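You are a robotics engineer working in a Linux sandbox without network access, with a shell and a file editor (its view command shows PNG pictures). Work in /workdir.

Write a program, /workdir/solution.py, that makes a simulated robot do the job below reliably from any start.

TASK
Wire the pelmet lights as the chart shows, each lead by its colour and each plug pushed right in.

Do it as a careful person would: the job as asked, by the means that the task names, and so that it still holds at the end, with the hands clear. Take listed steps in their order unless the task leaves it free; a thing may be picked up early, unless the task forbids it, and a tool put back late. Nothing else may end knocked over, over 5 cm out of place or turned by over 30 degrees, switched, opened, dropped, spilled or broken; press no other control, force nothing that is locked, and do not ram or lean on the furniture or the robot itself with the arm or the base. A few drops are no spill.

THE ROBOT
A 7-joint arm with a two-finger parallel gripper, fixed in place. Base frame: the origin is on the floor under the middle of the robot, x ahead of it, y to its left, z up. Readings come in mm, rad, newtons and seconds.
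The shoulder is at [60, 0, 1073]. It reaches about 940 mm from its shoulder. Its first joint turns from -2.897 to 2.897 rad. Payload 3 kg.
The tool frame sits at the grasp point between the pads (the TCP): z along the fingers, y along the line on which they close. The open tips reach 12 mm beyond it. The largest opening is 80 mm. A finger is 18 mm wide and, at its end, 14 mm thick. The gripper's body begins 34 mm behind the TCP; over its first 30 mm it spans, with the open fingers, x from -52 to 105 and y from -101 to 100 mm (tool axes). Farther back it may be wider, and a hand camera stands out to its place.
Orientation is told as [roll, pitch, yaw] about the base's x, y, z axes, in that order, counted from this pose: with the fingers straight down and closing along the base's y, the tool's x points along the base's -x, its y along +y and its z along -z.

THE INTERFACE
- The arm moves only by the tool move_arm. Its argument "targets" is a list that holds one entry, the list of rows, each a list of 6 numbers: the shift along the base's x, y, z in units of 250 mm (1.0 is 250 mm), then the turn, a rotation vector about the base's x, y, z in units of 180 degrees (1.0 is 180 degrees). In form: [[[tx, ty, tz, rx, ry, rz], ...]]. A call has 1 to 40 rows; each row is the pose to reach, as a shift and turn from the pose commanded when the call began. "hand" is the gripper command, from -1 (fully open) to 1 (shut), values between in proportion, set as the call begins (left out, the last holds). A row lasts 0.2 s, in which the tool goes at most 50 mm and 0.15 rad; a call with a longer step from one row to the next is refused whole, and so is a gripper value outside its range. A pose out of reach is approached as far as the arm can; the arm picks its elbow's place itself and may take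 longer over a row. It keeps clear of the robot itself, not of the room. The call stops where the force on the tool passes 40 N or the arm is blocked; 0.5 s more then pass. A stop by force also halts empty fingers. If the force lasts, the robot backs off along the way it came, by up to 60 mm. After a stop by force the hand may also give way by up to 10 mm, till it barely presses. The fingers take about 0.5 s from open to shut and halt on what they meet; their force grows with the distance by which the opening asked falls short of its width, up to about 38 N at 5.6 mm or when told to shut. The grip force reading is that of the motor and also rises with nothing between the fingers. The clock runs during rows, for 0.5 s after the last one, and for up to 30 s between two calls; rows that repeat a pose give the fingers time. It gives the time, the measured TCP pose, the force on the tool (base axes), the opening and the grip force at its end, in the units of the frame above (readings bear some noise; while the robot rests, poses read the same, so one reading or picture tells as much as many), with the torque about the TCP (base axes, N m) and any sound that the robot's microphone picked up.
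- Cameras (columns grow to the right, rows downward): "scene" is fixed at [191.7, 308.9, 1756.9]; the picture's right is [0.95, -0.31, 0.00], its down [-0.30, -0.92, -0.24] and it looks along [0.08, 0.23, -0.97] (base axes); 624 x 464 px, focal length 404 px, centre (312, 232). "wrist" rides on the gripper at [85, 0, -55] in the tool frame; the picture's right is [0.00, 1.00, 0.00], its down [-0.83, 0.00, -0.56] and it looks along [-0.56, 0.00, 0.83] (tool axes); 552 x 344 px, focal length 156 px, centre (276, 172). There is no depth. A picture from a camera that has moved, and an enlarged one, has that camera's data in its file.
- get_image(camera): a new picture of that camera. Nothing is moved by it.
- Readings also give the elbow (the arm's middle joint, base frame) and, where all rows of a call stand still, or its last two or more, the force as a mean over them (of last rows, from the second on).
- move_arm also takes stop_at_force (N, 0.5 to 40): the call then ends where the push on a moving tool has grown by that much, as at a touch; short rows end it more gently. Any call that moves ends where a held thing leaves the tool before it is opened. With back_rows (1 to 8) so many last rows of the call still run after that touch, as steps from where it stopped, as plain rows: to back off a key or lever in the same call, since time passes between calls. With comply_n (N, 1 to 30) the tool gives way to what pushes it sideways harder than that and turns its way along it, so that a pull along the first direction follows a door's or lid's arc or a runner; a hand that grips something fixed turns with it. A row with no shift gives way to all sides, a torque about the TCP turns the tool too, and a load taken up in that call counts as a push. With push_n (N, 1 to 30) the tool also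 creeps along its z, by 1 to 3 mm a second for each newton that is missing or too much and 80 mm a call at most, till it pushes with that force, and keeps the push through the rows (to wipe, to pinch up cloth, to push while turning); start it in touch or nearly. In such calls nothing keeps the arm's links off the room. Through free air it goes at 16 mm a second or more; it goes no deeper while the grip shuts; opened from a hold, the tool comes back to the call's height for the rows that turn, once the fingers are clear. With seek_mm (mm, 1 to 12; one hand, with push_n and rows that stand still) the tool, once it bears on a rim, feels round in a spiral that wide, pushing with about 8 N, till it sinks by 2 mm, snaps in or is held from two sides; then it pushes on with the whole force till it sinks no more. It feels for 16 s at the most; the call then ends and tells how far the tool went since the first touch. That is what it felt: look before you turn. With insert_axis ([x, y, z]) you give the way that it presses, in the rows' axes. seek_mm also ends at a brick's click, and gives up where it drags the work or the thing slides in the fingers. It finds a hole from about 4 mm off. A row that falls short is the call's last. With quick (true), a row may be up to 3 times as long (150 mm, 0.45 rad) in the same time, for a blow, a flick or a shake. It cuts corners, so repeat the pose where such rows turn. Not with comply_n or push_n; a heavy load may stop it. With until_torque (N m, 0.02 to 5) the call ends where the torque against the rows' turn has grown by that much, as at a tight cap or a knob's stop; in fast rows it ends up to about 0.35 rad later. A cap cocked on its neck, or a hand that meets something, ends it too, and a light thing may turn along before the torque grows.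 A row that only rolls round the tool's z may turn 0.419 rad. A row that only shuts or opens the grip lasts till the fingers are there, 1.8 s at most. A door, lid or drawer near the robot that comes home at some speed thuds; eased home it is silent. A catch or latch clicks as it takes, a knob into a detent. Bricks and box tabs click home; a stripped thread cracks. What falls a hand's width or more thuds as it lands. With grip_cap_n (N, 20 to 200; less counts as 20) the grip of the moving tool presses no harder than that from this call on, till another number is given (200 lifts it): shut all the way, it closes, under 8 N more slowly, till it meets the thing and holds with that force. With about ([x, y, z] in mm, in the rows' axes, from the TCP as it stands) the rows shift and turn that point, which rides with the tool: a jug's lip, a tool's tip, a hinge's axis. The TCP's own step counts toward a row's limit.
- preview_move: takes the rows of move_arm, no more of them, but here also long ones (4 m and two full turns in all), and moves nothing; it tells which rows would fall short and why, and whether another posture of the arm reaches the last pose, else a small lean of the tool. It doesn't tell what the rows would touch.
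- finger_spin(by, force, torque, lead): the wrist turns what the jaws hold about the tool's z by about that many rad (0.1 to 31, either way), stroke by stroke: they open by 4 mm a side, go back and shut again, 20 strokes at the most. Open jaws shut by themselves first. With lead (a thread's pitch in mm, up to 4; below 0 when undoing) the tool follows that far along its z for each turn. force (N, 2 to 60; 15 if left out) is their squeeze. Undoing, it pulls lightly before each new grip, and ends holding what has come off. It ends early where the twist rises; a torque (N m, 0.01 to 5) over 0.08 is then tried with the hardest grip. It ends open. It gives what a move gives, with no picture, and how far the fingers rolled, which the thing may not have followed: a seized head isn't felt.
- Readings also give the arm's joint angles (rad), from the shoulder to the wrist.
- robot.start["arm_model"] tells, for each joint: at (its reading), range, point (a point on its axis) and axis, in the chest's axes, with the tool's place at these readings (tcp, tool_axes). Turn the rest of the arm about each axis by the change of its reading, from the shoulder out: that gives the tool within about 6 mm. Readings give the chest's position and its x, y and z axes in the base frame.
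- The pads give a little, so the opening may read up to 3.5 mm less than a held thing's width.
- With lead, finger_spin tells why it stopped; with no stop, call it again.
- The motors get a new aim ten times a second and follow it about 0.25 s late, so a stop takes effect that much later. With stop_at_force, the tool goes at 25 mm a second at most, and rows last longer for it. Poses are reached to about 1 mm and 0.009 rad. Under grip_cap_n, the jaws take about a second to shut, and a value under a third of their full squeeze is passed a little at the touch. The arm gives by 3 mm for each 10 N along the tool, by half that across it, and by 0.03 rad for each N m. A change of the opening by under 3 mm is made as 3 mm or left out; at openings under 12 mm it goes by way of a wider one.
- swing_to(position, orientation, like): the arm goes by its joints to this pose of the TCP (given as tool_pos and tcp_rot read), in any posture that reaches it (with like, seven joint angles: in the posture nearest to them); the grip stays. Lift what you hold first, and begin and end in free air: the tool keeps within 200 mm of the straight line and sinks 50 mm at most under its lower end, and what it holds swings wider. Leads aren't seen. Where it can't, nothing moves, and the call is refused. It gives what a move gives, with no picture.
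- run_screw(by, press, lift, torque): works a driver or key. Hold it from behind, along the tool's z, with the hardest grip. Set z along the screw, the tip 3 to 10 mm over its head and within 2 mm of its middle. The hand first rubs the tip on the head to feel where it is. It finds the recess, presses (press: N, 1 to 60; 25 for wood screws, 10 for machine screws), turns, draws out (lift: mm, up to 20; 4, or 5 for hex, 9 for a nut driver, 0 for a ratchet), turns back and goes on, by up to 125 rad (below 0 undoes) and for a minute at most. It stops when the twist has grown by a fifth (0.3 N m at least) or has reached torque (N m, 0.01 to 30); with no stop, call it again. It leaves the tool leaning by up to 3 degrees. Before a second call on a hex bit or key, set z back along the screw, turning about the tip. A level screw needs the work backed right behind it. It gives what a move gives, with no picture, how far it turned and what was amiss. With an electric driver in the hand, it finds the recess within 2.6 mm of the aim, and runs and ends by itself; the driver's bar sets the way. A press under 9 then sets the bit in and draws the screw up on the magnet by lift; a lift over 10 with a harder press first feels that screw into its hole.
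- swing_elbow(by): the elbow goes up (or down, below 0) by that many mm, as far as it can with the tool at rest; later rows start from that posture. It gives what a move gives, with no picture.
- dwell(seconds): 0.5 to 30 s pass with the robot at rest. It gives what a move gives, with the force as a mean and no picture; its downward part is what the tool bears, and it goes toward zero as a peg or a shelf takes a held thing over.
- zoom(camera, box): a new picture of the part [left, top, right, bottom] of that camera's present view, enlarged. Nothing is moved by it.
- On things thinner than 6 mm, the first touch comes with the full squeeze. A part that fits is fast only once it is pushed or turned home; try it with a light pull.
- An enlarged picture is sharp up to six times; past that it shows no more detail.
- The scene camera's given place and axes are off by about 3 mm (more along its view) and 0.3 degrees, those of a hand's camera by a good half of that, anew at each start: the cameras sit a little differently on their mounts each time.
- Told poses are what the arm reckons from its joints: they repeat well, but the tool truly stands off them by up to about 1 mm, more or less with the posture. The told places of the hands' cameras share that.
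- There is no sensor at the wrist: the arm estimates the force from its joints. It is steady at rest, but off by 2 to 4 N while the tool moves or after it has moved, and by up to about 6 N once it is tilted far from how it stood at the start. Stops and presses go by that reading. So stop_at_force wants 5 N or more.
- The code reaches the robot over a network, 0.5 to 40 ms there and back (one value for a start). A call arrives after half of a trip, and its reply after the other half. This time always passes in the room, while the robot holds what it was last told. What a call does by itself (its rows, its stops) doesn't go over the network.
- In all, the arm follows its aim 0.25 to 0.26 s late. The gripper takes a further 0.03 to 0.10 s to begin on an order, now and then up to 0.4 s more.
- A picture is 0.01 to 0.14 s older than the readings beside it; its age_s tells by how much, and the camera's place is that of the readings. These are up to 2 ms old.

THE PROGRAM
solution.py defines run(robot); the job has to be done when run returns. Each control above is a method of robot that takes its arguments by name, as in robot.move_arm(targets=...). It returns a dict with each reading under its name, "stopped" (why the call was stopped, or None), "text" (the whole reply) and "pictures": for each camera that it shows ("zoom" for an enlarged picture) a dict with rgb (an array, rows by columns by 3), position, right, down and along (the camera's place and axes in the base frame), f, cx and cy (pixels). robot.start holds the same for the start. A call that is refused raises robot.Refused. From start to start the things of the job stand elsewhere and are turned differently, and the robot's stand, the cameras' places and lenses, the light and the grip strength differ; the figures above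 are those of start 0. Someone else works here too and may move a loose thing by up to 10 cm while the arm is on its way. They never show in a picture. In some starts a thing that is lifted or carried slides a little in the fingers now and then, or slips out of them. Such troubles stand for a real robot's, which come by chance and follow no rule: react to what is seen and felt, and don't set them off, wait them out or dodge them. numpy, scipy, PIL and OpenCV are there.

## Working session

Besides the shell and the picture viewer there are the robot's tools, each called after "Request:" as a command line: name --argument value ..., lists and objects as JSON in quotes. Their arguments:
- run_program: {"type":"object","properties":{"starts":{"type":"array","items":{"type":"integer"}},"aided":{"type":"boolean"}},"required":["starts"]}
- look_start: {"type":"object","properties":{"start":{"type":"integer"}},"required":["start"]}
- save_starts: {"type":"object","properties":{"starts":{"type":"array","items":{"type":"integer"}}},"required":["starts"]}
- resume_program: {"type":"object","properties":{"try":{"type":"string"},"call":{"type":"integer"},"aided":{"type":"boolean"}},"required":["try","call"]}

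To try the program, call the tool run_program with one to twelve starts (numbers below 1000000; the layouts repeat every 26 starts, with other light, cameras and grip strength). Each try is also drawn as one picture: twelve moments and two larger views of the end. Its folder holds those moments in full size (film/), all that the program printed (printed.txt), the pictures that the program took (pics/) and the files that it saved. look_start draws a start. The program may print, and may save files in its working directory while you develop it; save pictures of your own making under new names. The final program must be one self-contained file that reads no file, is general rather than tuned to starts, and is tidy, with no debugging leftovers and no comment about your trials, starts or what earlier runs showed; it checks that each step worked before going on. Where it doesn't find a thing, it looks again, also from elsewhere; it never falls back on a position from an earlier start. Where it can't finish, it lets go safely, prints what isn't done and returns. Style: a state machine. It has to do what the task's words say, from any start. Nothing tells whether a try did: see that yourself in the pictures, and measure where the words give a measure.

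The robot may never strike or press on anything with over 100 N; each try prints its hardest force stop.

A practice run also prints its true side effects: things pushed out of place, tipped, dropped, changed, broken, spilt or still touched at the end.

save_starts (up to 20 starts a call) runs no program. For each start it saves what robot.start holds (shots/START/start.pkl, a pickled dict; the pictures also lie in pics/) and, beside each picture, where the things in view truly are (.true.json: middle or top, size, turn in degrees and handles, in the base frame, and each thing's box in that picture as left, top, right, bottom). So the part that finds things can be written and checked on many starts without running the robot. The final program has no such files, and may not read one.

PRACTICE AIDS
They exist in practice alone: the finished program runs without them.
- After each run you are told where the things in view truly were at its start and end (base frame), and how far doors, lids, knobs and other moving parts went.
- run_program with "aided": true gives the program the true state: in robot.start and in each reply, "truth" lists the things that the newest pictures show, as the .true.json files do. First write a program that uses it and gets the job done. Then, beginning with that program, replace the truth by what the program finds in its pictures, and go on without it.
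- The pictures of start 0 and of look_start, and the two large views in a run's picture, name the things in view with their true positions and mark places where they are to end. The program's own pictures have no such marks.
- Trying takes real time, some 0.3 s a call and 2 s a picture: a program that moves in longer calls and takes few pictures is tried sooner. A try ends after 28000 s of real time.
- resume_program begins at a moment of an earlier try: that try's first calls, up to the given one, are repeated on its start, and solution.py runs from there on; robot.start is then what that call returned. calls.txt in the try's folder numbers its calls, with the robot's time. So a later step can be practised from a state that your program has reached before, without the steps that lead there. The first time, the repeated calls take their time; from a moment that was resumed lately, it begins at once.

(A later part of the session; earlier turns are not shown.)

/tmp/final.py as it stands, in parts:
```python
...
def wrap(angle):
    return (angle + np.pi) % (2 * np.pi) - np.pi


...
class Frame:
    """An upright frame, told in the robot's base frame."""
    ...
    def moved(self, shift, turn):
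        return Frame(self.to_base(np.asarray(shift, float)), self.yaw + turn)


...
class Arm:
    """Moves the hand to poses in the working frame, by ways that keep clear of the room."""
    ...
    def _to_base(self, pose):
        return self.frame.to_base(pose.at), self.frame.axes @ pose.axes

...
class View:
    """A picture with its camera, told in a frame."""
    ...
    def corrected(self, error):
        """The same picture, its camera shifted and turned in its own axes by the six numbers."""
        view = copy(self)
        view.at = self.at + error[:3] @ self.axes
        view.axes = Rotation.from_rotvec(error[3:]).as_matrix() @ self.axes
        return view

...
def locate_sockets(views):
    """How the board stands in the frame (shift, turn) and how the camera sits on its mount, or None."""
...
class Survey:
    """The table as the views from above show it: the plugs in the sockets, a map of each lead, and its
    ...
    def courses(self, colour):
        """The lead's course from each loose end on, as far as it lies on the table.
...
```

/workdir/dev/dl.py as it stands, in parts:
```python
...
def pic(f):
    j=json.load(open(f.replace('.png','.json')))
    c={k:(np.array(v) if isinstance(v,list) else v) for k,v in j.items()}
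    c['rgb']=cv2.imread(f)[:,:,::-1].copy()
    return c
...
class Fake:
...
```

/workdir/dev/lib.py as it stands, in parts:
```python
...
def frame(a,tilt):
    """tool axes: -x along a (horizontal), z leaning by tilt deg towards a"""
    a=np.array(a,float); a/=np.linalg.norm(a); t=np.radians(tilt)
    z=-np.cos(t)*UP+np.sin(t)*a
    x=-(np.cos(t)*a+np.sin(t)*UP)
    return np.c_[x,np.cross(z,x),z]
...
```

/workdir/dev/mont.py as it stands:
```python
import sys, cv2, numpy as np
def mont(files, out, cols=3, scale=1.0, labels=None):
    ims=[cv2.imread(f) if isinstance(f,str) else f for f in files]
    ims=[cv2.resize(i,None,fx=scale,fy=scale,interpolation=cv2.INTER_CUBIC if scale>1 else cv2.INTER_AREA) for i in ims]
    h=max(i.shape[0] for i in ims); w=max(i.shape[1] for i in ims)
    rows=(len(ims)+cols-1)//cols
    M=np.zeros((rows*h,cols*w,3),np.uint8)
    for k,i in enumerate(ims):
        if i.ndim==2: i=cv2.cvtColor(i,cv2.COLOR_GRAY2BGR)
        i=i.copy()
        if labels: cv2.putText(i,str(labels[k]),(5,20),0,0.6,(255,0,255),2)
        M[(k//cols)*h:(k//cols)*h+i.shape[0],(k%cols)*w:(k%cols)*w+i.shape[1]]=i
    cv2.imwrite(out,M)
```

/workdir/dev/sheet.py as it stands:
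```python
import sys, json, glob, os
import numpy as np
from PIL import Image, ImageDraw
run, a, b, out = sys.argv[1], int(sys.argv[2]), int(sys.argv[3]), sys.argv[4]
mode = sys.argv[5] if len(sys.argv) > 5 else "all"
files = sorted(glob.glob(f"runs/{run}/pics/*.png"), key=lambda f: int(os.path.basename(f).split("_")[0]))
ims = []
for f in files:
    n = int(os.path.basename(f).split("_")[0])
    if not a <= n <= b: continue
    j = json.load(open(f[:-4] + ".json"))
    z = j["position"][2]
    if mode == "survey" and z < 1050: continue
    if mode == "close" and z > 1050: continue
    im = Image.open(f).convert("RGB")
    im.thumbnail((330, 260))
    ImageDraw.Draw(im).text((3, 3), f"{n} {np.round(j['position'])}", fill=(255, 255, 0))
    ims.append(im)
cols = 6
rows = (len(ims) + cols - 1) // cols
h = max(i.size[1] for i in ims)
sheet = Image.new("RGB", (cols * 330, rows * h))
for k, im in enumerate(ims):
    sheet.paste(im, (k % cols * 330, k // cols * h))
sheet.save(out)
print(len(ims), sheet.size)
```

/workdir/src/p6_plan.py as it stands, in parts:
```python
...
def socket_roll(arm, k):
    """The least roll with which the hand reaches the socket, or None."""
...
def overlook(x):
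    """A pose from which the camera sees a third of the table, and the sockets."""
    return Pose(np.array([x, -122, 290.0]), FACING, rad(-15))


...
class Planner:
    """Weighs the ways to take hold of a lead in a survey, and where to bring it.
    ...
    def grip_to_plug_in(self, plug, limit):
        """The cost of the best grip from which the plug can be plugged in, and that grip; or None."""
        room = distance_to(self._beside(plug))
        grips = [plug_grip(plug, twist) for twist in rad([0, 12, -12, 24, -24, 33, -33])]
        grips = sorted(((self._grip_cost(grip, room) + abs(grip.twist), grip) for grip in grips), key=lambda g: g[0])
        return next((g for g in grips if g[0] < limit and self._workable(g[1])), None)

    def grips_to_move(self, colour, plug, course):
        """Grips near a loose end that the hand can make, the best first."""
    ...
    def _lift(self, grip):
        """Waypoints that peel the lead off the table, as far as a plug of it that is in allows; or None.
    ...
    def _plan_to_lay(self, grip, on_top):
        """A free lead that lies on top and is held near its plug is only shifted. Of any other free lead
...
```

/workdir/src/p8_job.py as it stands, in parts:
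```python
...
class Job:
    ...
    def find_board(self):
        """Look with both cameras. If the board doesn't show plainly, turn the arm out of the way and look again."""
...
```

Request:
run_program --starts '[1560,1574,1581,1608,1636,1663,1687,1709,1724,1745,1774,1809]' --aided false

```text
start 1560: the program ran to its end; ended at 1289 s after 391 calls; force stops 0; side effects: none; picture: runs/044_start1560/film.png
truly, at the start (base frame, mm): black lead middle [561.0, 509.0, 743.0]; black plug middle [402.0, 521.0, 747.0], turned -76.0 degrees; black plug middle [412.0, 566.0, 747.0], turned 79.0 degrees; red lead middle [63.0, 521.0, 744.0]; red plug middle [187.0, 413.0, 747.0], turned 171.0 degrees; red plug middle [203.0, 457.0, 747.0], turned -40.0 degrees; blue lead middle [458.0, 397.0, 743.0]; blue plug middle [303.0, 363.0, 747.0], turned -95.0 degrees; blue plug middle [300.0, 409.0, 747.0], turned -80.0 degrees; yellow lead middle [169.0, 506.0, 743.0]; yellow plug middle [324.0, 538.0, 747.0], turned 108.0 degrees; yellow plug middle [310.0, 582.0, 747.0], turned 115.0 degrees
truly, at the end (base frame, mm): black lead middle [216.0, 467.0, 758.0]; black plug middle [165.0, 620.0, 790.0], turned 88.0 degrees; black plug middle [256.0, 620.0, 790.0], turned 50.0 degrees; red lead middle [407.0, 474.0, 759.0]; red plug middle [510.0, 620.0, 790.0], turned -71.0 degrees; red plug middle [302.0, 620.0, 790.0], turned -120.0 degrees; blue lead middle [182.0, 489.0, 762.0]; blue plug middle [15.0, 620.0, 790.0], turned 90.0 degrees; blue plug middle [348.0, 620.0, 790.0], turned 155.0 degrees; yellow lead middle [501.0, 522.0, 780.0]; yellow plug middle [394.0, 619.0, 789.0], turned 180.0 degrees; yellow plug middle [635.0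, 620.0, 790.0], turned -177.0 degrees; wiring chart middle [321.0, 805.0, 1013.0], turned -1.0 degrees
All leads are wired as the chart shows, and each plug is right in.

start 1574: the program ran to its end; ended at 1789 s after 518 calls; force stops 0; side effects: none; picture: runs/044_start1574/film.png
truly, at the start (base frame, mm): black lead middle [706.0, 280.0, 743.0]; black plug middle [570.0, 354.0, 747.0], turned -31.0 degrees; black plug middle [593.0, 394.0, 747.0], turned 152.0 degrees; red lead middle [216.0, 499.0, 743.0]; red plug middle [322.0, 380.0, 747.0], turned 61.0 degrees; red plug middle [352.0, 415.0, 747.0], turned -129.0 degrees; blue lead middle [557.0, 310.0, 743.0]; blue plug middle [400.0, 333.0, 747.0], turned -103.0 degrees; blue plug middle [413.0, 377.0, 747.0], turned -80.0 degrees; yellow lead middle [287.0, 656.0, 743.0]; yellow plug middle [400.0, 558.0, 747.0], turned 127.0 degrees; yellow plug middle [435.0, 588.0, 747.0], turned 131.0 degrees; fir board middle [785.0, 14.0, 824.0], turned -45.0 degrees; heart board middle [827.0, 57.0, 824.0], turned -45.0 degrees; heart board middle [834.0, -35.0, 824.0], turned -45.0 degrees
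truly, at the end (base frame, mm): black lead middle [333.0, 469.0, 767.0]; black plug middle [477.0, 539.0, 790.0], turned 7.0 degrees; black plug middle [413.0, 604.0, 790.0], turned 68.0 degrees; red lead middle [504.0, 320.0, 764.0]; red plug middle [657.0, 360.0, 790.0], turned 135.0 degrees; red plug middle [510.0, 507.0, 790.0], turned 43.0 degrees; blue lead middle [334.0, 503.0, 761.0]; blue plug middle [542.0, 475.0, 790.0], turned 120.0 degrees; blue plug middle [307.0, 709.0, 789.0], turned -119.0 degrees; yellow lead middle [554.0, 269.0, 760.0]; yellow plug middle [575.0, 442.0, 790.0], turned -44.0 degrees; yellow plug middle [746.0, 272.0, 790.0], turned 76.0 degrees; wiring chart middle [660.0, 625.0, 1013.0], turned -45.0 degrees; heart board middle [827.0, 57.0, 824.0], turned -45.0 degrees; fir board middle [785.0, 14.0, 824.0], turned -45.0 degrees; heart board middle [870.0, 99.0, 824.0], turned -45.0 degrees
Step carry did not work: stopped in row 15: the force on the tool changed by as much as was asked; the commanded pose now lies on the row's line, as far along as the tool got
Step take did not work: the red plug is not where it was seen
All leads are wired as the chart shows, and each plug is right in.

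start 1581: the program ran to its end; ended at 1565 s after 492 calls; force stops 0; side effects: none; picture: runs/044_start1581/film.png
truly, at the start (base frame, mm): black lead middle [524.0, 549.0, 743.0]; black plug middle [383.0, 622.0, 747.0], turned -81.0 degrees; black plug middle [409.0, 660.0, 747.0], turned 125.0 degrees; red lead middle [-46.0, 539.0, 743.0]; red plug middle [99.0, 473.0, 747.0], turned 84.0 degrees; red plug middle [112.0, 517.0, 747.0], turned -105.0 degrees; blue lead middle [449.0, 497.0, 743.0]; blue plug middle [295.0, 475.0, 747.0], turned -80.0 degrees; blue plug middle [289.0, 521.0, 747.0], turned -102.0 degrees; yellow lead middle [142.0, 653.0, 743.0]; yellow plug middle [285.0, 583.0, 747.0], turned -110.0 degrees; yellow plug middle [299.0, 626.0, 747.0], turned 95.0 degrees
truly, at the end (base frame, mm): black lead middle [145.0, 528.0, 760.0]; black plug middle [115.0, 670.0, 790.0], turned 64.0 degrees; black plug middle [206.0, 670.0, 790.0], turned 42.0 degrees; red lead middle [327.0, 526.0, 775.0]; red plug middle [252.0, 669.0, 791.0], turned 0.0 degrees; red plug middle [460.0, 670.0, 790.0], turned -114.0 degrees; blue lead middle [124.0, 538.0, 775.0]; blue plug middle [-35.0, 670.0, 790.0], turned 0.0 degrees; blue plug middle [298.0, 670.0, 790.0], turned -163.0 degrees; yellow lead middle [471.0, 530.0, 764.0]; yellow plug middle [344.0, 670.0, 790.0], turned 1.0 degrees; yellow plug middle [585.0, 669.0, 790.0], turned 9.0 degrees; wiring chart middle [275.0, 859.0, 1013.0], turned 0.0 degrees; heart board middle [795.0, 575.0, 824.0], turned 0.0 degrees; fir board middle [795.0, 515.0, 824.0], turned 0.0 degrees; heart board middle [795.0, 635.0, 824.0], turned 0.0 degrees
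Step take did not work: the red plug is not where it was seen
Step take did not work: there is no clear way for the hand
Step plug_in did not work: the plug does not snap in
All leads are wired as the chart shows, and each plug is right in.

start 1608: the program ran to its end; ended at 1793 s after 566 calls; force stops 2, the hardest at 40 N; side effects: none; picture: runs/044_start1608/film.png
truly, at the start (base frame, mm): black lead middle [685.0, 131.0, 743.0]; black plug middle [563.0, 233.0, 747.0], turned -111.0 degrees; black plug middle [597.0, 264.0, 747.0], turned 43.0 degrees; red lead middle [332.0, 359.0, 745.0]; red plug middle [374.0, 205.0, 747.0], turned -156.0 degrees; red plug middle [416.0, 225.0, 747.0], turned -168.0 degrees; blue lead middle [589.0, 56.0, 743.0]; blue plug middle [472.0, 164.0, 747.0], turned -150.0 degrees; blue plug middle [508.0, 193.0, 747.0], turned -136.0 degrees; yellow lead middle [404.0, 374.0, 743.0]; yellow plug middle [552.0, 316.0, 747.0], turned -98.0 degrees; yellow plug middle [563.0, 361.0, 747.0], turned -127.0 degrees
truly, at the end (base frame, mm): black lead middle [405.0, 327.0, 759.0]; black plug middle [484.0, 462.0, 789.0], turned 60.0 degrees; black plug middle [548.0, 399.0, 790.0], turned 17.0 degrees; red lead middle [543.0, 238.0, 756.0]; red plug middle [581.0, 366.0, 790.0], turned -90.0 degrees; red plug middle [728.0, 219.0, 790.0], turned -45.0 degrees; blue lead middle [419.0, 373.0, 765.0]; blue plug middle [613.0, 334.0, 790.0], turned 15.0 degrees; blue plug middle [378.0, 569.0, 790.0], turned -16.0 degrees; yellow lead middle [640.0, 180.0, 763.0]; yellow plug middle [816.0, 131.0, 790.0], turned 25.0 degrees; yellow plug middle [646.0, 301.0, 790.0], turned -2.0 degrees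; wiring chart middle [731.0, 483.0, 1013.0], turned -45.0 degrees; heart board middle [898.0, -85.0, 824.0], turned -45.0 degrees; fir board middle [856.0, -127.0, 824.0], turned -45.0 degrees; heart board middle [940.0, -42.0, 824.0], turned -45.0 degrees
Step take did not work: the black plug lies out of reach
Step take did not work: the black plug lies out of reach
Step take did not work: the fingers shut to 0 mm, which is not what they were to hold
Step take did not work: the fingers shut to 0 mm, which is not what they were to hold
Step take did not work: the fingers shut to 18 mm, which is not what they were to hold
Step take did not work: a finger came down on something
Step carry did not work: stopped in row 4: the force on the tool changed by as much as was asked; the commanded pose now lies on the row's line, as far along as the tool got
Step take did not work: the red lead is not where it was seen
All leads are wired as the chart shows, and each plug is right in.

start 1636: the program ran to its end; ended at 1457 s after 454 calls; force stops 0; side effects: none; picture: runs/044_start1636/film.png
truly, at the start (base frame, mm): black lead middle [795.0, 113.0, 743.0]; black plug middle [674.0, 216.0, 747.0], turned -111.0 degrees; black plug middle [708.0, 246.0, 747.0], turned 43.0 degrees; red lead middle [336.0, 438.0, 743.0]; red plug middle [381.0, 285.0, 747.0], turned 59.0 degrees; red plug middle [423.0, 305.0, 747.0], turned -133.0 degrees; blue lead middle [612.0, 38.0, 743.0]; blue plug middle [492.0, 142.0, 747.0], turned -148.0 degrees; blue plug middle [527.0, 173.0, 747.0], turned -134.0 degrees; yellow lead middle [370.0, 537.0, 744.0]; yellow plug middle [464.0, 422.0, 747.0], turned 130.0 degrees; yellow plug middle [503.0, 446.0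, 747.0], turned 123.0 degrees; wiring chart middle [720.0, 485.0, 1013.0], turned -45.0 degrees
truly, at the end (base frame, mm): black lead middle [437.0, 304.0, 756.0]; black plug middle [484.0, 463.0, 790.0], turned 30.0 degrees; black plug middle [548.0, 398.0, 790.0], turned 42.0 degrees; red lead middle [562.0, 201.0, 759.0]; red plug middle [581.0, 366.0, 790.0], turned -129.0 degrees; red plug middle [728.0, 219.0, 789.0], turned 166.0 degrees; blue lead middle [422.0, 382.0, 765.0]; blue plug middle [613.0, 334.0, 790.0], turned -19.0 degrees; blue plug middle [378.0, 569.0, 790.0], turned 174.0 degrees; yellow lead middle [639.0, 139.0, 765.0]; yellow plug middle [646.0, 301.0, 790.0], turned -45.0 degrees; yellow plug middle [816.0, 131.0, 790.0], turned -63.0 degrees; wiring chart middle [720.0, 485.0, 1013.0], turned -45.0 degrees
Step plug_in did not work: stopped in row 2: the force on the tool changed by as much as was asked; the commanded pose now lies on the row's line, as far along as the tool got
All leads are wired as the chart shows, and each plug is right in.

start 1663: the program ran to its end; ended at 1350 s after 436 calls; force stops 0; side effects: none; picture: runs/044_start1663/film.png
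truly, at the start (base frame, mm): black lead middle [525.0, 399.0, 743.0]; black plug middle [365.0, 400.0, 747.0], turned -71.0 degrees; black plug middle [372.0, 446.0, 747.0], turned 83.0 degrees; red lead middle [98.0, 392.0, 743.0]; red plug middle [224.0, 295.0, 747.0], turned 72.0 degrees; red plug middle [247.0, 335.0, 747.0], turned -118.0 degrees; blue lead middle [599.0, 303.0, 743.0]; blue plug middle [440.0, 288.0, 747.0], turned -102.0 degrees; blue plug middle [442.0, 334.0, 747.0], turned -87.0 degrees; yellow lead middle [113.0, 533.0, 743.0]; yellow plug middle [229.0, 424.0, 747.0], turned -127.0 degrees; yellow plug middle [255.0, 462.0, 747.0], turned 78.0 degrees
truly, at the end (base frame, mm): black lead middle [232.0, 371.0, 755.0]; black plug middle [165.0, 520.0, 790.0], turned 75.0 degrees; black plug middle [256.0, 520.0, 790.0], turned 92.0 degrees; red lead middle [383.0, 374.0, 774.0]; red plug middle [302.0, 520.0, 790.0], turned 0.0 degrees; red plug middle [510.0, 520.0, 790.0], turned -120.0 degrees; blue lead middle [136.0, 361.0, 754.0]; blue plug middle [15.0, 520.0, 790.0], turned 75.0 degrees; blue plug middle [334.0, 455.0, 749.0], turned -141.0 degrees; yellow lead middle [511.0, 408.0, 770.0]; yellow plug middle [635.0, 520.0, 790.0], turned 179.0 degrees; yellow plug middle [394.0, 520.0, 790.0], turned 128.0 degrees; wiring chart middle [325.0, 709.0, 1013.0], turned 0.0 degrees
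Step survey did not work: the arm fell short
Step carry did not work: the arm fell short
Not done: the blue plug is missing from socket 2.

start 1687: the program ran to its end; ended at 2422 s after 763 calls; force stops 2, the hardest at 42 N; side effects: none; picture: runs/044_start1687/film.png
truly, at the start (base frame, mm): black lead middle [749.0, 25.0, 743.0]; black plug middle [693.0, 175.0, 747.0], turned 103.0 degrees; black plug middle [738.0, 184.0, 747.0], turned -40.0 degrees; red lead middle [340.0, 273.0, 743.0]; red plug middle [432.0, 142.0, 747.0], turned 55.0 degrees; red plug middle [465.0, 174.0, 747.0], turned -136.0 degrees; blue lead middle [630.0, -8.0, 743.0]; blue plug middle [494.0, 73.0, 747.0], turned -75.0 degrees; blue plug middle [522.0, 110.0, 747.0], turned 156.0 degrees; yellow lead middle [424.0, 427.0, 743.0]; yellow plug middle [504.0, 289.0, 747.0], turned -144.0 degrees; yellow plug middle [540.0, 318.0, 747.0], turned 61.0 degrees
truly, at the end (base frame, mm): black lead middle [444.0, 230.0, 764.0]; black plug middle [519.0, 356.0, 789.0], turned -149.0 degrees; black plug middle [584.0, 293.0, 790.0], turned -45.0 degrees; red lead middle [589.0, 83.0, 767.0]; red plug middle [616.0, 260.0, 790.0], turned -82.0 degrees; red plug middle [763.0, 113.0, 790.0], turned 135.0 degrees; blue lead middle [462.0, 274.0, 765.0]; blue plug middle [414.0, 463.0, 790.0], turned -44.0 degrees; blue plug middle [649.0, 228.0, 790.0], turned -45.0 degrees; yellow lead middle [663.0, 14.0, 761.0]; yellow plug middle [681.0, 195.0, 790.0], turned 23.0 degrees; yellow plug middle [852.0, 24.0, 790.0], turned -45.0 degrees; wiring chart middle [763.0, 386.0, 1013.0], turned -45.0 degrees
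Step press_home did not work: there is no clear way for the hand
Step take did not work: the black plug lies out of reach
Step take did not work: the black plug lies out of reach
Step press_home did not work: there is no clear way for the hand
Step take did not work: the fingers shut to 18 mm, which is not what they were to hold
Step take did not work: the fingers shut to 0 mm, which is not what they were to hold
Step take did not work: the fingers shut to 0 mm, which is not what they were to hold
Step take did not work: the fingers shut to 18 mm, which is not what they were to hold
Step press_home did not work: there is no clear way for the hand
Not done: the black plug is not pushed right into socket OUT.

start 1709: the program ran to its end; ended at 2169 s after 653 calls; force stops 0; side effects: none; picture: runs/044_start1709/film.png
truly, at the start (base frame, mm): black lead middle [575.0, 449.0, 744.0]; black plug middle [436.0, 535.0, 747.0], turned -18.0 degrees; black plug middle [470.0, 560.0, 747.0], turned -53.0 degrees; red lead middle [122.0, 346.0, 743.0]; red plug middle [281.0, 354.0, 747.0], turned 113.0 degrees; red plug middle [272.0, 399.0, 747.0], turned -77.0 degrees; blue lead middle [577.0, 456.0, 744.0]; blue plug middle [413.0, 440.0, 747.0], turned -7.0 degrees; blue plug middle [427.0, 477.0, 747.0], turned -3.0 degrees; yellow lead middle [166.0, 577.0, 743.0]; yellow plug middle [311.0, 510.0, 747.0], turned -109.0 degrees; yellow plug middle [324.0, 554.0, 747.0], turned 97.0 degrees
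truly, at the end (base frame, mm): black lead middle [262.0, 421.0, 758.0]; black plug middle [215.0, 569.0, 790.0], turned -37.0 degrees; black plug middle [306.0, 570.0, 790.0], turned -146.0 degrees; red lead middle [471.0, 433.0, 771.0]; red plug middle [352.0, 569.0, 789.0], turned 112.0 degrees; red plug middle [560.0, 570.0, 790.0], turned 110.0 degrees; blue lead middle [238.0, 452.0, 767.0]; blue plug middle [398.0, 570.0, 790.0], turned 0.0 degrees; blue plug middle [65.0, 570.0, 790.0], turned 0.0 degrees; yellow lead middle [553.0, 461.0, 762.0]; yellow plug middle [685.0, 570.0, 790.0], turned 0.0 degrees; yellow plug middle [444.0, 570.0, 790.0], turned 0.0 degrees; wiring chart middle [375.0, 759.0, 1013.0], turned 0.0 degrees
Step plug_in did not work: the plug sits askew in the fingers
Step take did not work: the fingers shut to 0 mm, which is not what they were to hold
Step take did not work: the fingers shut to 0 mm, which is not what they were to hold
Step carry did not work: stopped in row 11: the force on the tool changed by as much as was asked; the commanded pose now lies on the row's line, as far along as the tool got
Step plug_in did not work: the plug does not snap in
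All leads are wired as the chart shows, and each plug is right in.

start 1724: the program ran to its end; ended at 1157 s after 380 calls; force stops 0; side effects: none; picture: runs/044_start1724/film.png
truly, at the start (base frame, mm): black lead middle [535.0, 571.0, 743.0]; black plug middle [391.0, 503.0, 747.0], turned -46.0 degrees; black plug middle [378.0, 547.0, 747.0], turned 109.0 degrees; red lead middle [74.0, 322.0, 743.0]; red plug middle [232.0, 360.0, 747.0], turned -159.0 degrees; red plug middle [212.0, 392.0, 747.0], turned 23.0 degrees; blue lead middle [519.0, 283.0, 740.0]; blue plug middle [362.0, 311.0, 747.0], turned 41.0 degrees; blue plug middle [377.0, 354.0, 747.0], turned 70.0 degrees; yellow lead middle [113.0, 391.0, 744.0]; yellow plug middle [246.0, 481.0, 747.0], turned 0.0 degrees; yellow plug middle [215.0, 507.0, 747.0], turned -68.0 degrees; wiring chart middle [325.0, 759.0, 1013.0], turned 0.0 degrees
truly, at the end (base frame, mm): black lead middle [235.0, 420.0, 757.0]; black plug middle [165.0, 570.0, 790.0], turned 114.0 degrees; black plug middle [256.0, 570.0, 790.0], turned 55.0 degrees; red lead middle [404.0, 423.0, 764.0]; red plug middle [510.0, 570.0, 790.0], turned 154.0 degrees; red plug middle [302.0, 570.0, 790.0], turned -179.0 degrees; blue lead middle [177.0, 439.0, 764.0]; blue plug middle [15.0, 570.0, 790.0], turned 93.0 degrees; blue plug middle [348.0, 570.0, 790.0], turned 179.0 degrees; yellow lead middle [528.0, 434.0, 759.0]; yellow plug middle [635.0, 570.0, 790.0], turned -44.0 degrees; yellow plug middle [394.0, 570.0, 790.0], turned 180.0 degrees; wiring chart middle [325.0, 759.0, 1013.0], turned 0.0 degrees; heart board middle [845.0, 475.0, 824.0], turned 0.0 degrees; fir board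 middle [845.0, 415.0, 824.0], turned 0.0 degrees; heart board middle [845.0, 535.0, 824.0], turned 0.0 degrees
Step take did not work: a finger came down on something
Step carry did not work: the arm fell short
All leads are wired as the chart shows, and each plug is right in.

start 1745: the program ran to its end; ended at 1078 s after 363 calls; force stops 0; side effects: none; picture: runs/044_start1745/film.png
truly, at the start (base frame, mm): black lead middle [580.0, 122.0, 743.0]; black plug middle [585.0, 285.0, 747.0], turned 66.0 degrees; black plug middle [625.0, 262.0, 747.0], turned -14.0 degrees; red lead middle [413.0, 560.0, 743.0]; red plug middle [436.0, 402.0, 747.0], turned -177.0 degrees; red plug middle [480.0, 415.0, 747.0], turned -164.0 degrees; blue lead middle [572.0, 28.0, 743.0]; blue plug middle [533.0, 182.0, 747.0], turned 172.0 degrees; blue plug middle [579.0, 187.0, 747.0], turned -163.0 degrees; yellow lead middle [568.0, 539.0, 743.0]; yellow plug middle [532.0, 384.0, 747.0], turned 173.0 degrees; yellow plug middle [578.0, 380.0, 747.0], turned 18.0 degrees
truly, at the end (base frame, mm): black lead middle [556.0, 476.0, 771.0]; black plug middle [670.0, 485.0, 790.0], turned -41.0 degrees; black plug middle [670.0, 394.0, 790.0], turned 89.0 degrees; red lead middle [523.0, 239.0, 759.0]; red plug middle [670.0, 140.0, 790.0], turned -145.0 degrees; red plug middle [670.0, 348.0, 790.0], turned -144.0 degrees; blue lead middle [549.0, 467.0, 776.0]; blue plug middle [669.0, 635.0, 789.0], turned 88.0 degrees; blue plug middle [669.0, 302.0, 790.0], turned -144.0 degrees; yellow lead middle [539.0, 95.0, 775.0]; yellow plug middle [670.0, 15.0, 790.0], turned 90.0 degrees; yellow plug middle [670.0, 256.0, 790.0], turned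 -164.0 degrees; wiring chart middle [860.0, 317.0, 1013.0], turned -89.0 degrees
Step carry did not work: stopped in row 9: the force on the tool changed by as much as was asked; the commanded pose now lies on the row's line, as far along as the tool got
Step take did not work: the yellow plug lies out of reach
All leads are wired as the chart shows, and each plug is right in.

start 1774: the program ran to its end; ended at 1452 s after 460 calls; force stops 0; side effects: none; picture: runs/044_start1774/film.png
truly, at the start (base frame, mm): black lead middle [667.0, 498.0, 744.0]; black plug middle [511.0, 501.0, 747.0], turned -16.0 degrees; black plug middle [512.0, 552.0, 747.0], turned 141.0 degrees; red lead middle [177.0, 388.0, 743.0]; red plug middle [326.0, 332.0, 747.0], turned 89.0 degrees; red plug middle [336.0, 377.0, 747.0], turned -101.0 degrees; blue lead middle [574.0, 483.0, 743.0]; blue plug middle [448.0, 391.0, 747.0], turned 87.0 degrees; blue plug middle [422.0, 430.0, 747.0], turned 128.0 degrees; yellow lead middle [139.0, 492.0, 743.0]; yellow plug middle [298.0, 486.0, 747.0], turned -86.0 degrees; yellow plug middle [293.0, 531.0, 747.0], turned 119.0 degrees
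truly, at the end (base frame, mm): black lead middle [274.0, 459.0, 760.0]; black plug middle [306.0, 570.0, 790.0], turned -92.0 degrees; black plug middle [215.0, 570.0, 790.0], turned 107.0 degrees; red lead middle [463.0, 439.0, 764.0]; red plug middle [352.0, 570.0, 790.0], turned -73.0 degrees; red plug middle [560.0, 570.0, 790.0], turned 111.0 degrees; blue lead middle [235.0, 441.0, 756.0]; blue plug middle [65.0, 570.0, 790.0], turned 19.0 degrees; blue plug middle [398.0, 570.0, 790.0], turned 106.0 degrees; yellow lead middle [565.0, 426.0, 761.0]; yellow plug middle [685.0, 570.0, 790.0], turned -175.0 degrees; yellow plug middle [444.0, 570.0, 790.0], turned -180.0 degrees; wiring chart middle [367.0, 757.0, 1013.0], turned 0.0 degrees; heart board middle [895.0, 475.0, 824.0], turned 0.0 degrees; fir board middle [895.0, 415.0, 824.0], turned 0.0 degrees; heart board middle [895.0, 535.0, 824.0], turned 0.0 degrees
Step plug_in did not work: the plug does not snap in
All leads are wired as the chart shows, and each plug is right in.

start 1809: the program ran to its end; ended at 2724 s after 776 calls; force stops 0; side effects: none; picture: runs/044_start1809/film.png
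truly, at the start (base frame, mm): black lead middle [655.0, 93.0, 743.0]; black plug middle [550.0, 213.0, 747.0], turned -120.0 degrees; black plug middle [588.0, 238.0, 747.0], turned 35.0 degrees; red lead middle [316.0, 351.0, 743.0]; red plug middle [432.0, 236.0, 747.0], turned 105.0 degrees; red plug middle [453.0, 278.0, 747.0], turned -66.0 degrees; blue lead middle [576.0, 61.0, 743.0]; blue plug middle [448.0, 156.0, 747.0], turned -144.0 degrees; blue plug middle [481.0, 189.0, 747.0], turned -130.0 degrees; yellow lead middle [304.0, 455.0, 743.0]; yellow plug middle [440.0, 388.0, 747.0], turned -33.0 degrees; yellow plug middle [467.0, 422.0, 747.0], turned 167.0 degrees; wiring chart middle [731.0, 483.0, 1013.0], turned -45.0 degrees
truly, at the end (base frame, mm): black lead middle [397.0, 333.0, 766.0]; black plug middle [484.0, 463.0, 789.0], turned 27.0 degrees; black plug middle [548.0, 399.0, 790.0], turned 21.0 degrees; red lead middle [588.0, 216.0, 764.0]; red plug middle [581.0, 366.0, 790.0], turned 134.0 degrees; red plug middle [728.0, 219.0, 790.0], turned -178.0 degrees; blue lead middle [403.0, 359.0, 766.0]; blue plug middle [378.0, 569.0, 790.0], turned 52.0 degrees; blue plug middle [614.0, 334.0, 790.0], turned 83.0 degrees; yellow lead middle [638.0, 158.0, 765.0]; yellow plug middle [646.0, 301.0, 790.0], turned -45.0 degrees; yellow plug middle [816.0, 131.0, 790.0], turned 157.0 degrees; wiring chart middle [731.0, 483.0, 1013.0], turned -45.0 degrees
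Step take did not work: the yellow plug is not where it was seen
Step plug_in did not work: the plug does not show in the fingers
Step plug_in did not work: the plug sits askew in the fingers
Step take did not work: the yellow plug is not where it was seen
Step take did not work: the yellow plug is not where it was seen
Step plug_in did not work: the plug sits askew in the fingers
Step plug_in did not work: the plug sits askew in the fingers
All leads are wired as the chart shows, and each plug is right in.
```

```bash
cd /workdir; python3 dev/sheet.py 044_start1663 300 600 /tmp/s1.png all; tail -75 runs/044_start1663/calls.txt | tr '\n' ';'
```

```text
44 (1980, 1648)
359 1158.5 s zoom;360 1160.2 s move_arm;361 1160.2 s zoom;362 1164.7 s move_arm;363 1167.1 s move_arm;364 1168.0 s move_arm;365 1168.0 s zoom;366 1169.1 s move_arm;367 1169.1 s zoom;368 1170.5 s move_arm;369 1173.0 s move_arm;370 1174.3 s move_arm;371 1192.7 s move_arm;372 1196.7 s move_arm;373 1203.0 s move_arm;374 1217.0 s move_arm;375 1219.3 s move_arm;376 1220.7 s move_arm;377 1222.8 s move_arm;378 1229.7 s move_arm;379 1234.3 s move_arm;380 1234.3 s zoom;381 1243.0 s move_arm;382 1243.0 s zoom;383 1251.8 s move_arm;384 1251.8 s zoom;385 1255.4 s move_arm;386 1258.1 s move_arm;387 1258.1 s zoom;388 1259.3 s move_arm;389 1259.3 s zoom;390 1260.3 s move_arm;391 1263.7 s move_arm;392 1265.0 s move_arm;393 1283.1 s move_arm;394 1287.8 s move_arm;395 1294.4 s move_arm;396 1301.0 s move_arm;397 1305.8 s move_arm;398 1306.5 s move_arm;399 1306.5 s zoom;400 1308.2 s move_arm;401 1308.2 s zoom;402 1309.6 s move_arm;403 1314.0 s move_arm;404 1316.8 s move_arm;405 1317.9 s move_arm;406 1320.0 s move_arm;407 1321.9 s move_arm;408 1324.6 s swing_to;409 1326.1 s move_arm;410 1326.1 s zoom;411 1327.8 s move_arm;412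 1327.8 s zoom;413 1329.6 s move_arm;414 1329.6 s zoom;415 1332.8 s move_arm;416 1332.8 s zoom;417 1334.3 s move_arm;418 1334.3 s zoom;419 1336.1 s move_arm;420 1336.1 s zoom;421 1339.3 s move_arm;422 1339.3 s zoom;423 1340.9 s move_arm;424 1340.9 s zoom;425 1342.2 s move_arm;426 1343.5 s move_arm;427 1343.5 s zoom;428 1346.9 s move_arm;429 1346.9 s zoom;430 1348.7 s move_arm;431 1348.8 s zoom;432 1350.5 s move_arm;433 1350.5 s zoom;
```

View /tmp/s1.png

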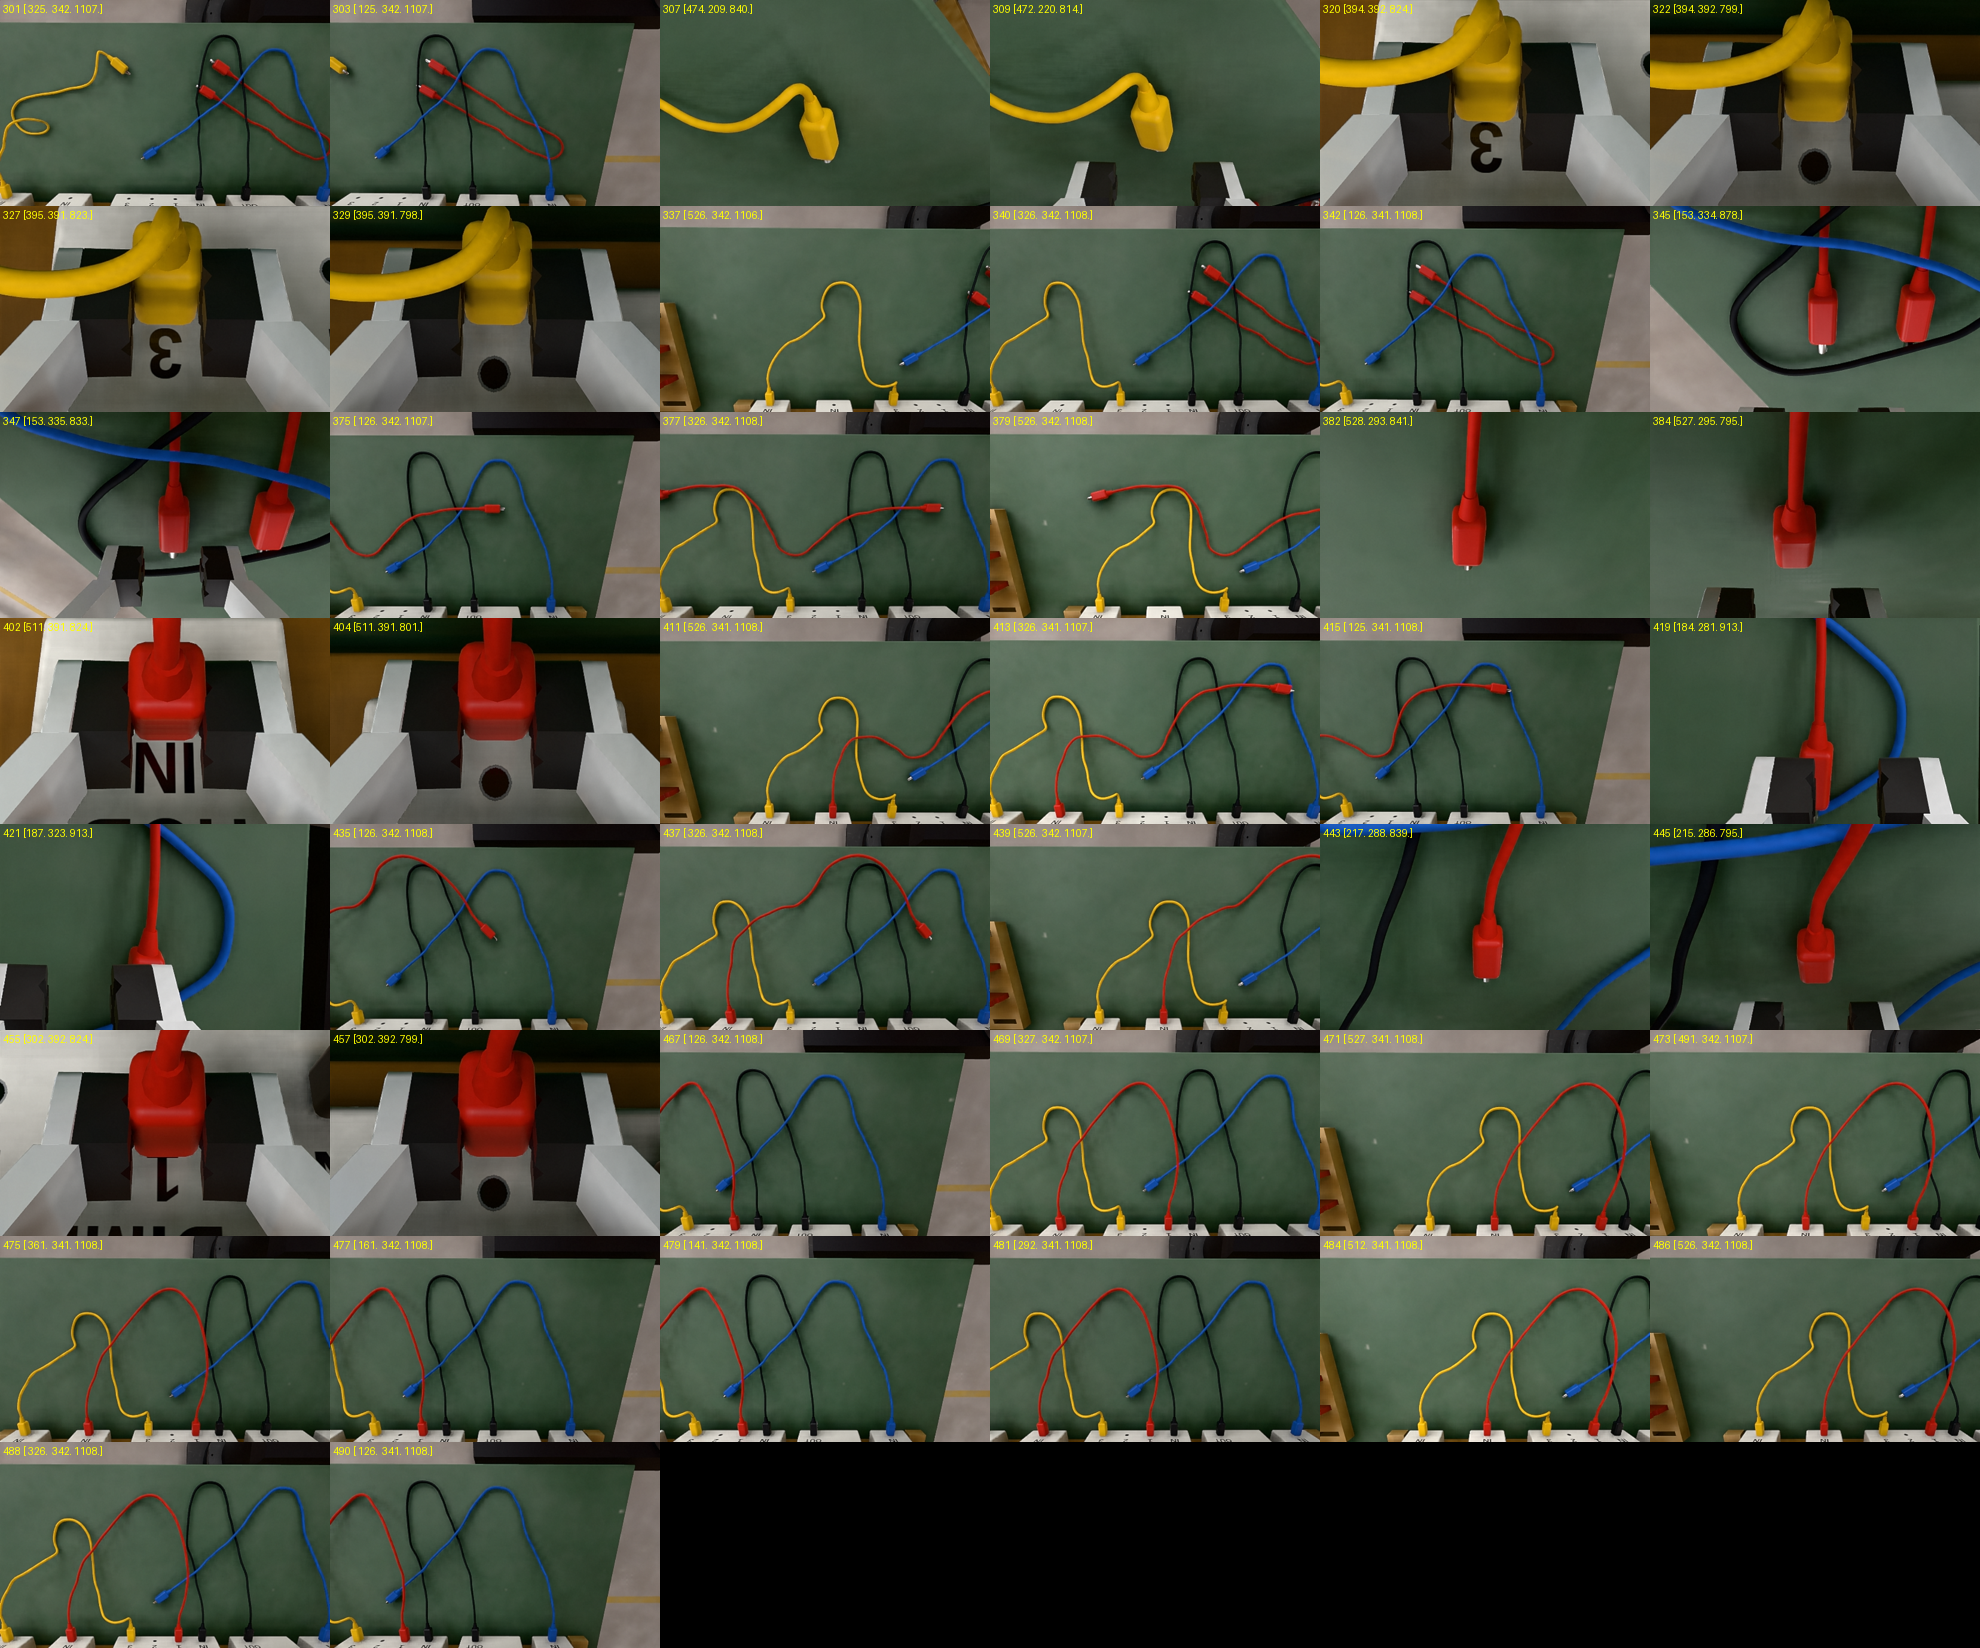

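Request:
save_starts --starts '[1663,1687,1809,1608,1709,1581]'

```text
shots/1663: start.pkl, pics/000_scene.true.json, pics/000_wrist.true.json
shots/1687: start.pkl, pics/000_scene.true.json, pics/000_wrist.true.json
shots/1809: start.pkl, pics/000_scene.true.json, pics/000_wrist.true.json
shots/1608: start.pkl, pics/000_scene.true.json, pics/000_wrist.true.json
shots/1709: start.pkl, pics/000_scene.true.json, pics/000_wrist.true.json
shots/1581: start.pkl, pics/000_scene.true.json, pics/000_wrist.true.json
```

```bash
cd /workdir; cat > dev/off.py <<'EOF'
# offline helpers for clean runs
exec(open('/workdir/dev/dl.py').read())
CHART=['blue','black','black','red','blue','yellow','red','yellow']
def numbered(d): return {int(os.path.basename(f).split('_')[0]):f for f in glob.glob(d+'/pics/*.png')}
def setup(run):
    d='/workdir/runs/'+run; i=int(run.split('start')[1]); a=Arm(Fake(i))
    fs=sorted(glob.glob(d+'/pics/*.png'),key=lambda f:int(os.path.basename(f).split('_')[0]))
    F,_=find_board(View(pic([f for f in fs if 'scene' in f][1]),Frame()))
    ws=[f for f in fs if 'wrist' in f][1:]
    ws=[f for f in ws if int(os.path.basename(f).split('_')[0])<30]
    b,ce=locate_sockets([View(pic(f),F) for f in ws])
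    a.frame=F.moved(b[:3],b[3]); a.camera_errors['wrist']=ce
    return d,a
def survey_at(d,a,ns,ins=()):
    P=numbered(d); V=[View(pic(P[n]),a.frame).corrected(a.camera_errors['wrist']) for n in ns]
    S=Survey(V,CHART,ins); a.room.plugs_in.clear(); a.room.plugs_in.update(S.plugs_in)
    a.aim=a._to_base(overlook(200)); return S
def fp(v): return f"({v.at[0]:.0f},{v.at[1]:.0f},{v.at[2]:.0f} h{np.degrees(wrap(v.heading)):.0f} l{np.degrees(getattr(v,'lean',0)):.0f})"
EOF
cat > /tmp/t1.py <<'EOF'
exec(open('/workdir/dev/off.py').read())
d,a=setup('044_start1663'); print(a.frame.origin,a.frame.yaw)
S=survey_at(d,a,(467,469,471)); print(S.gaps)
pl=Planner(a,S,[],set())
for plug,course in S.courses('blue'):
    print(plug and fp(plug),len(course))
    g=pl.grip_to_plug_in(plug,1.5); print(g and (g[0],fp(g[1].pose)))
    if g: print('lift',pl._lift(g[1]), socket_roll(a,4))
    for c,g in islice(pl.grips_to_move('blue',plug,course),10):
        l=pl._lift(g); print(round(c,2),fp(g.pose),g.slack,g.reverse,'lift',l and [fp(p) for p in l], 'plan', bool(pl._plan_to_lay(g,False)))
EOF
python3 /tmp/t1.py; python3 dev/sheet.py 044_start1687 0 420 /tmp/s1.png survey
```

```text
[325.55216912 532.23932162 740.69878786] -0.0003377942362284194
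{0: np.float64(0.0), 1: np.float64(0.0), 2: np.float64(0.0), 3: np.float64(0.0), 4: None, 5: np.float64(0.0), 6: np.float64(0.0), 7: np.float64(0.0)}
(9,-77,7 h37 l0) 69
(np.float64(0.5759586531581288), '(8,-82,14 h70 l25)')
lift [Pose(at=array([  7.67396133, -82.14282819,  75.        ]), heading=np.float64(1.2217304763960306), lean=np.float64(0.4363323129985824), roll=0.0), Pose(at=array([  7.67396133, -82.14282819,  75.        ]), heading=np.float64(1.2217304763960306), lean=np.float64(0.4363323129985824), roll=0.0), Pose(at=array([-105.9402418, -170.       ,  280.       ]), heading=1.5707963267948966, lean=np.float64(0.5382962850887774), roll=0.0), Pose(at=array([-105.9402418, -170.       ,  280.       ]), heading=1.5707963267948966, lean=np.float64(0.5382962850887774), roll=0.0), Pose(at=array([-105.9402418, -170.       ,  280.       ]), heading=1.5707963267948966, lean=np.float64(0.5382962850887774), roll=0.0), Pose(at=array([-105.9402418, -170.       ,  380.       ]), heading=1.5707963267948966, lean=np.float64(0.7082362385724359), roll=0.0)] 0.0
0.61 (8,-82,14 h72 l25) 0.0 False lift ['(8,-82,75 h72 l25)', '(8,-82,75 h72 l25)', '(-106,-170,280 h90 l31)', '(-106,-170,280 h90 l31)', '(-106,-170,280 h90 l31)', '(-106,-170,380 h90 l41)'] plan True
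0.61 (8,-82,14 h-108 l-25) 0.0 True lift ['(8,-82,75 h-108 l-25)', '(8,-82,75 h-108 l-25)', '(-106,-170,280 h90 l31)', '(-106,-170,280 h90 l31)', '(-106,-170,280 h90 l31)', '(-106,-170,380 h90 l41)'] plan True
1.3 (8,-82,19 h72 l25) 0.0 False lift ['(8,-82,75 h72 l25)', '(8,-82,75 h72 l25)', '(-106,-170,280 h90 l31)', '(-106,-170,280 h90 l31)', '(-106,-170,280 h90 l31)', '(-106,-170,380 h90 l41)'] plan True
1.3 (8,-82,19 h-108 l-25) 0.0 True lift ['(8,-82,75 h-108 l-25)', '(8,-82,75 h-108 l-25)', '(-106,-170,280 h90 l31)', '(-106,-170,280 h90 l31)', '(-106,-170,280 h90 l31)', '(-106,-170,380 h90 l41)'] plan True
1.5 (-83,-153,12 h49 l0) 120.0 False lift ['(-83,-153,75 h49 l0)', '(-83,-153,75 h49 l0)', '(-106,-170,280 h90 l31)', '(-106,-170,280 h90 l31)', '(-106,-170,280 h90 l31)', '(-106,-170,308 h90 l34)'] plan True
1.5 (-83,-153,12 h-131 l0) 120.0 True lift ['(-83,-153,75 h-131 l0)', '(-83,-153,75 h-131 l0)', '(-106,-170,280 h90 l31)', '(-106,-170,280 h90 l31)', '(-106,-170,280 h90 l31)', '(-106,-170,308 h90 l34)'] plan True
1.54 (-75,-144,12 h29 l0) 108.0 False lift ['(-75,-144,75 h29 l0)', '(-75,-144,75 h29 l0)', '(-106,-170,280 h90 l31)', '(-106,-170,280 h90 l31)', '(-106,-170,280 h90 l31)', '(-106,-170,315 h90 l34)'] plan True
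1.54 (-75,-144,12 h-151 l0) 108.0 True lift ['(-75,-144,75 h-151 l0)', '(-75,-144,75 h-151 l0)', '(-106,-170,280 h90 l31)', '(-106,-170,280 h90 l31)', '(-106,-170,280 h90 l31)', '(-106,-170,315 h90 l34)'] plan True
1.58 (-91,-162,12 h49 l0) 132.0 False lift ['(-91,-162,75 h49 l0)', '(-91,-162,75 h49 l0)', '(-106,-170,280 h90 l31)', '(-106,-170,280 h90 l31)', '(-106,-170,280 h90 l31)', '(-106,-170,301 h90 l33)'] plan True
1.58 (-91,-162,12 h-131 l0) 132.0 True lift ['(-91,-162,75 h-131 l0)', '(-91,-162,75 h-131 l0)', '(-106,-170,280 h90 l31)', '(-106,-170,280 h90 l31)', '(-106,-170,280 h90 l31)', '(-106,-170,301 h90 l33)'] plan True
46 (1980, 1960)
```

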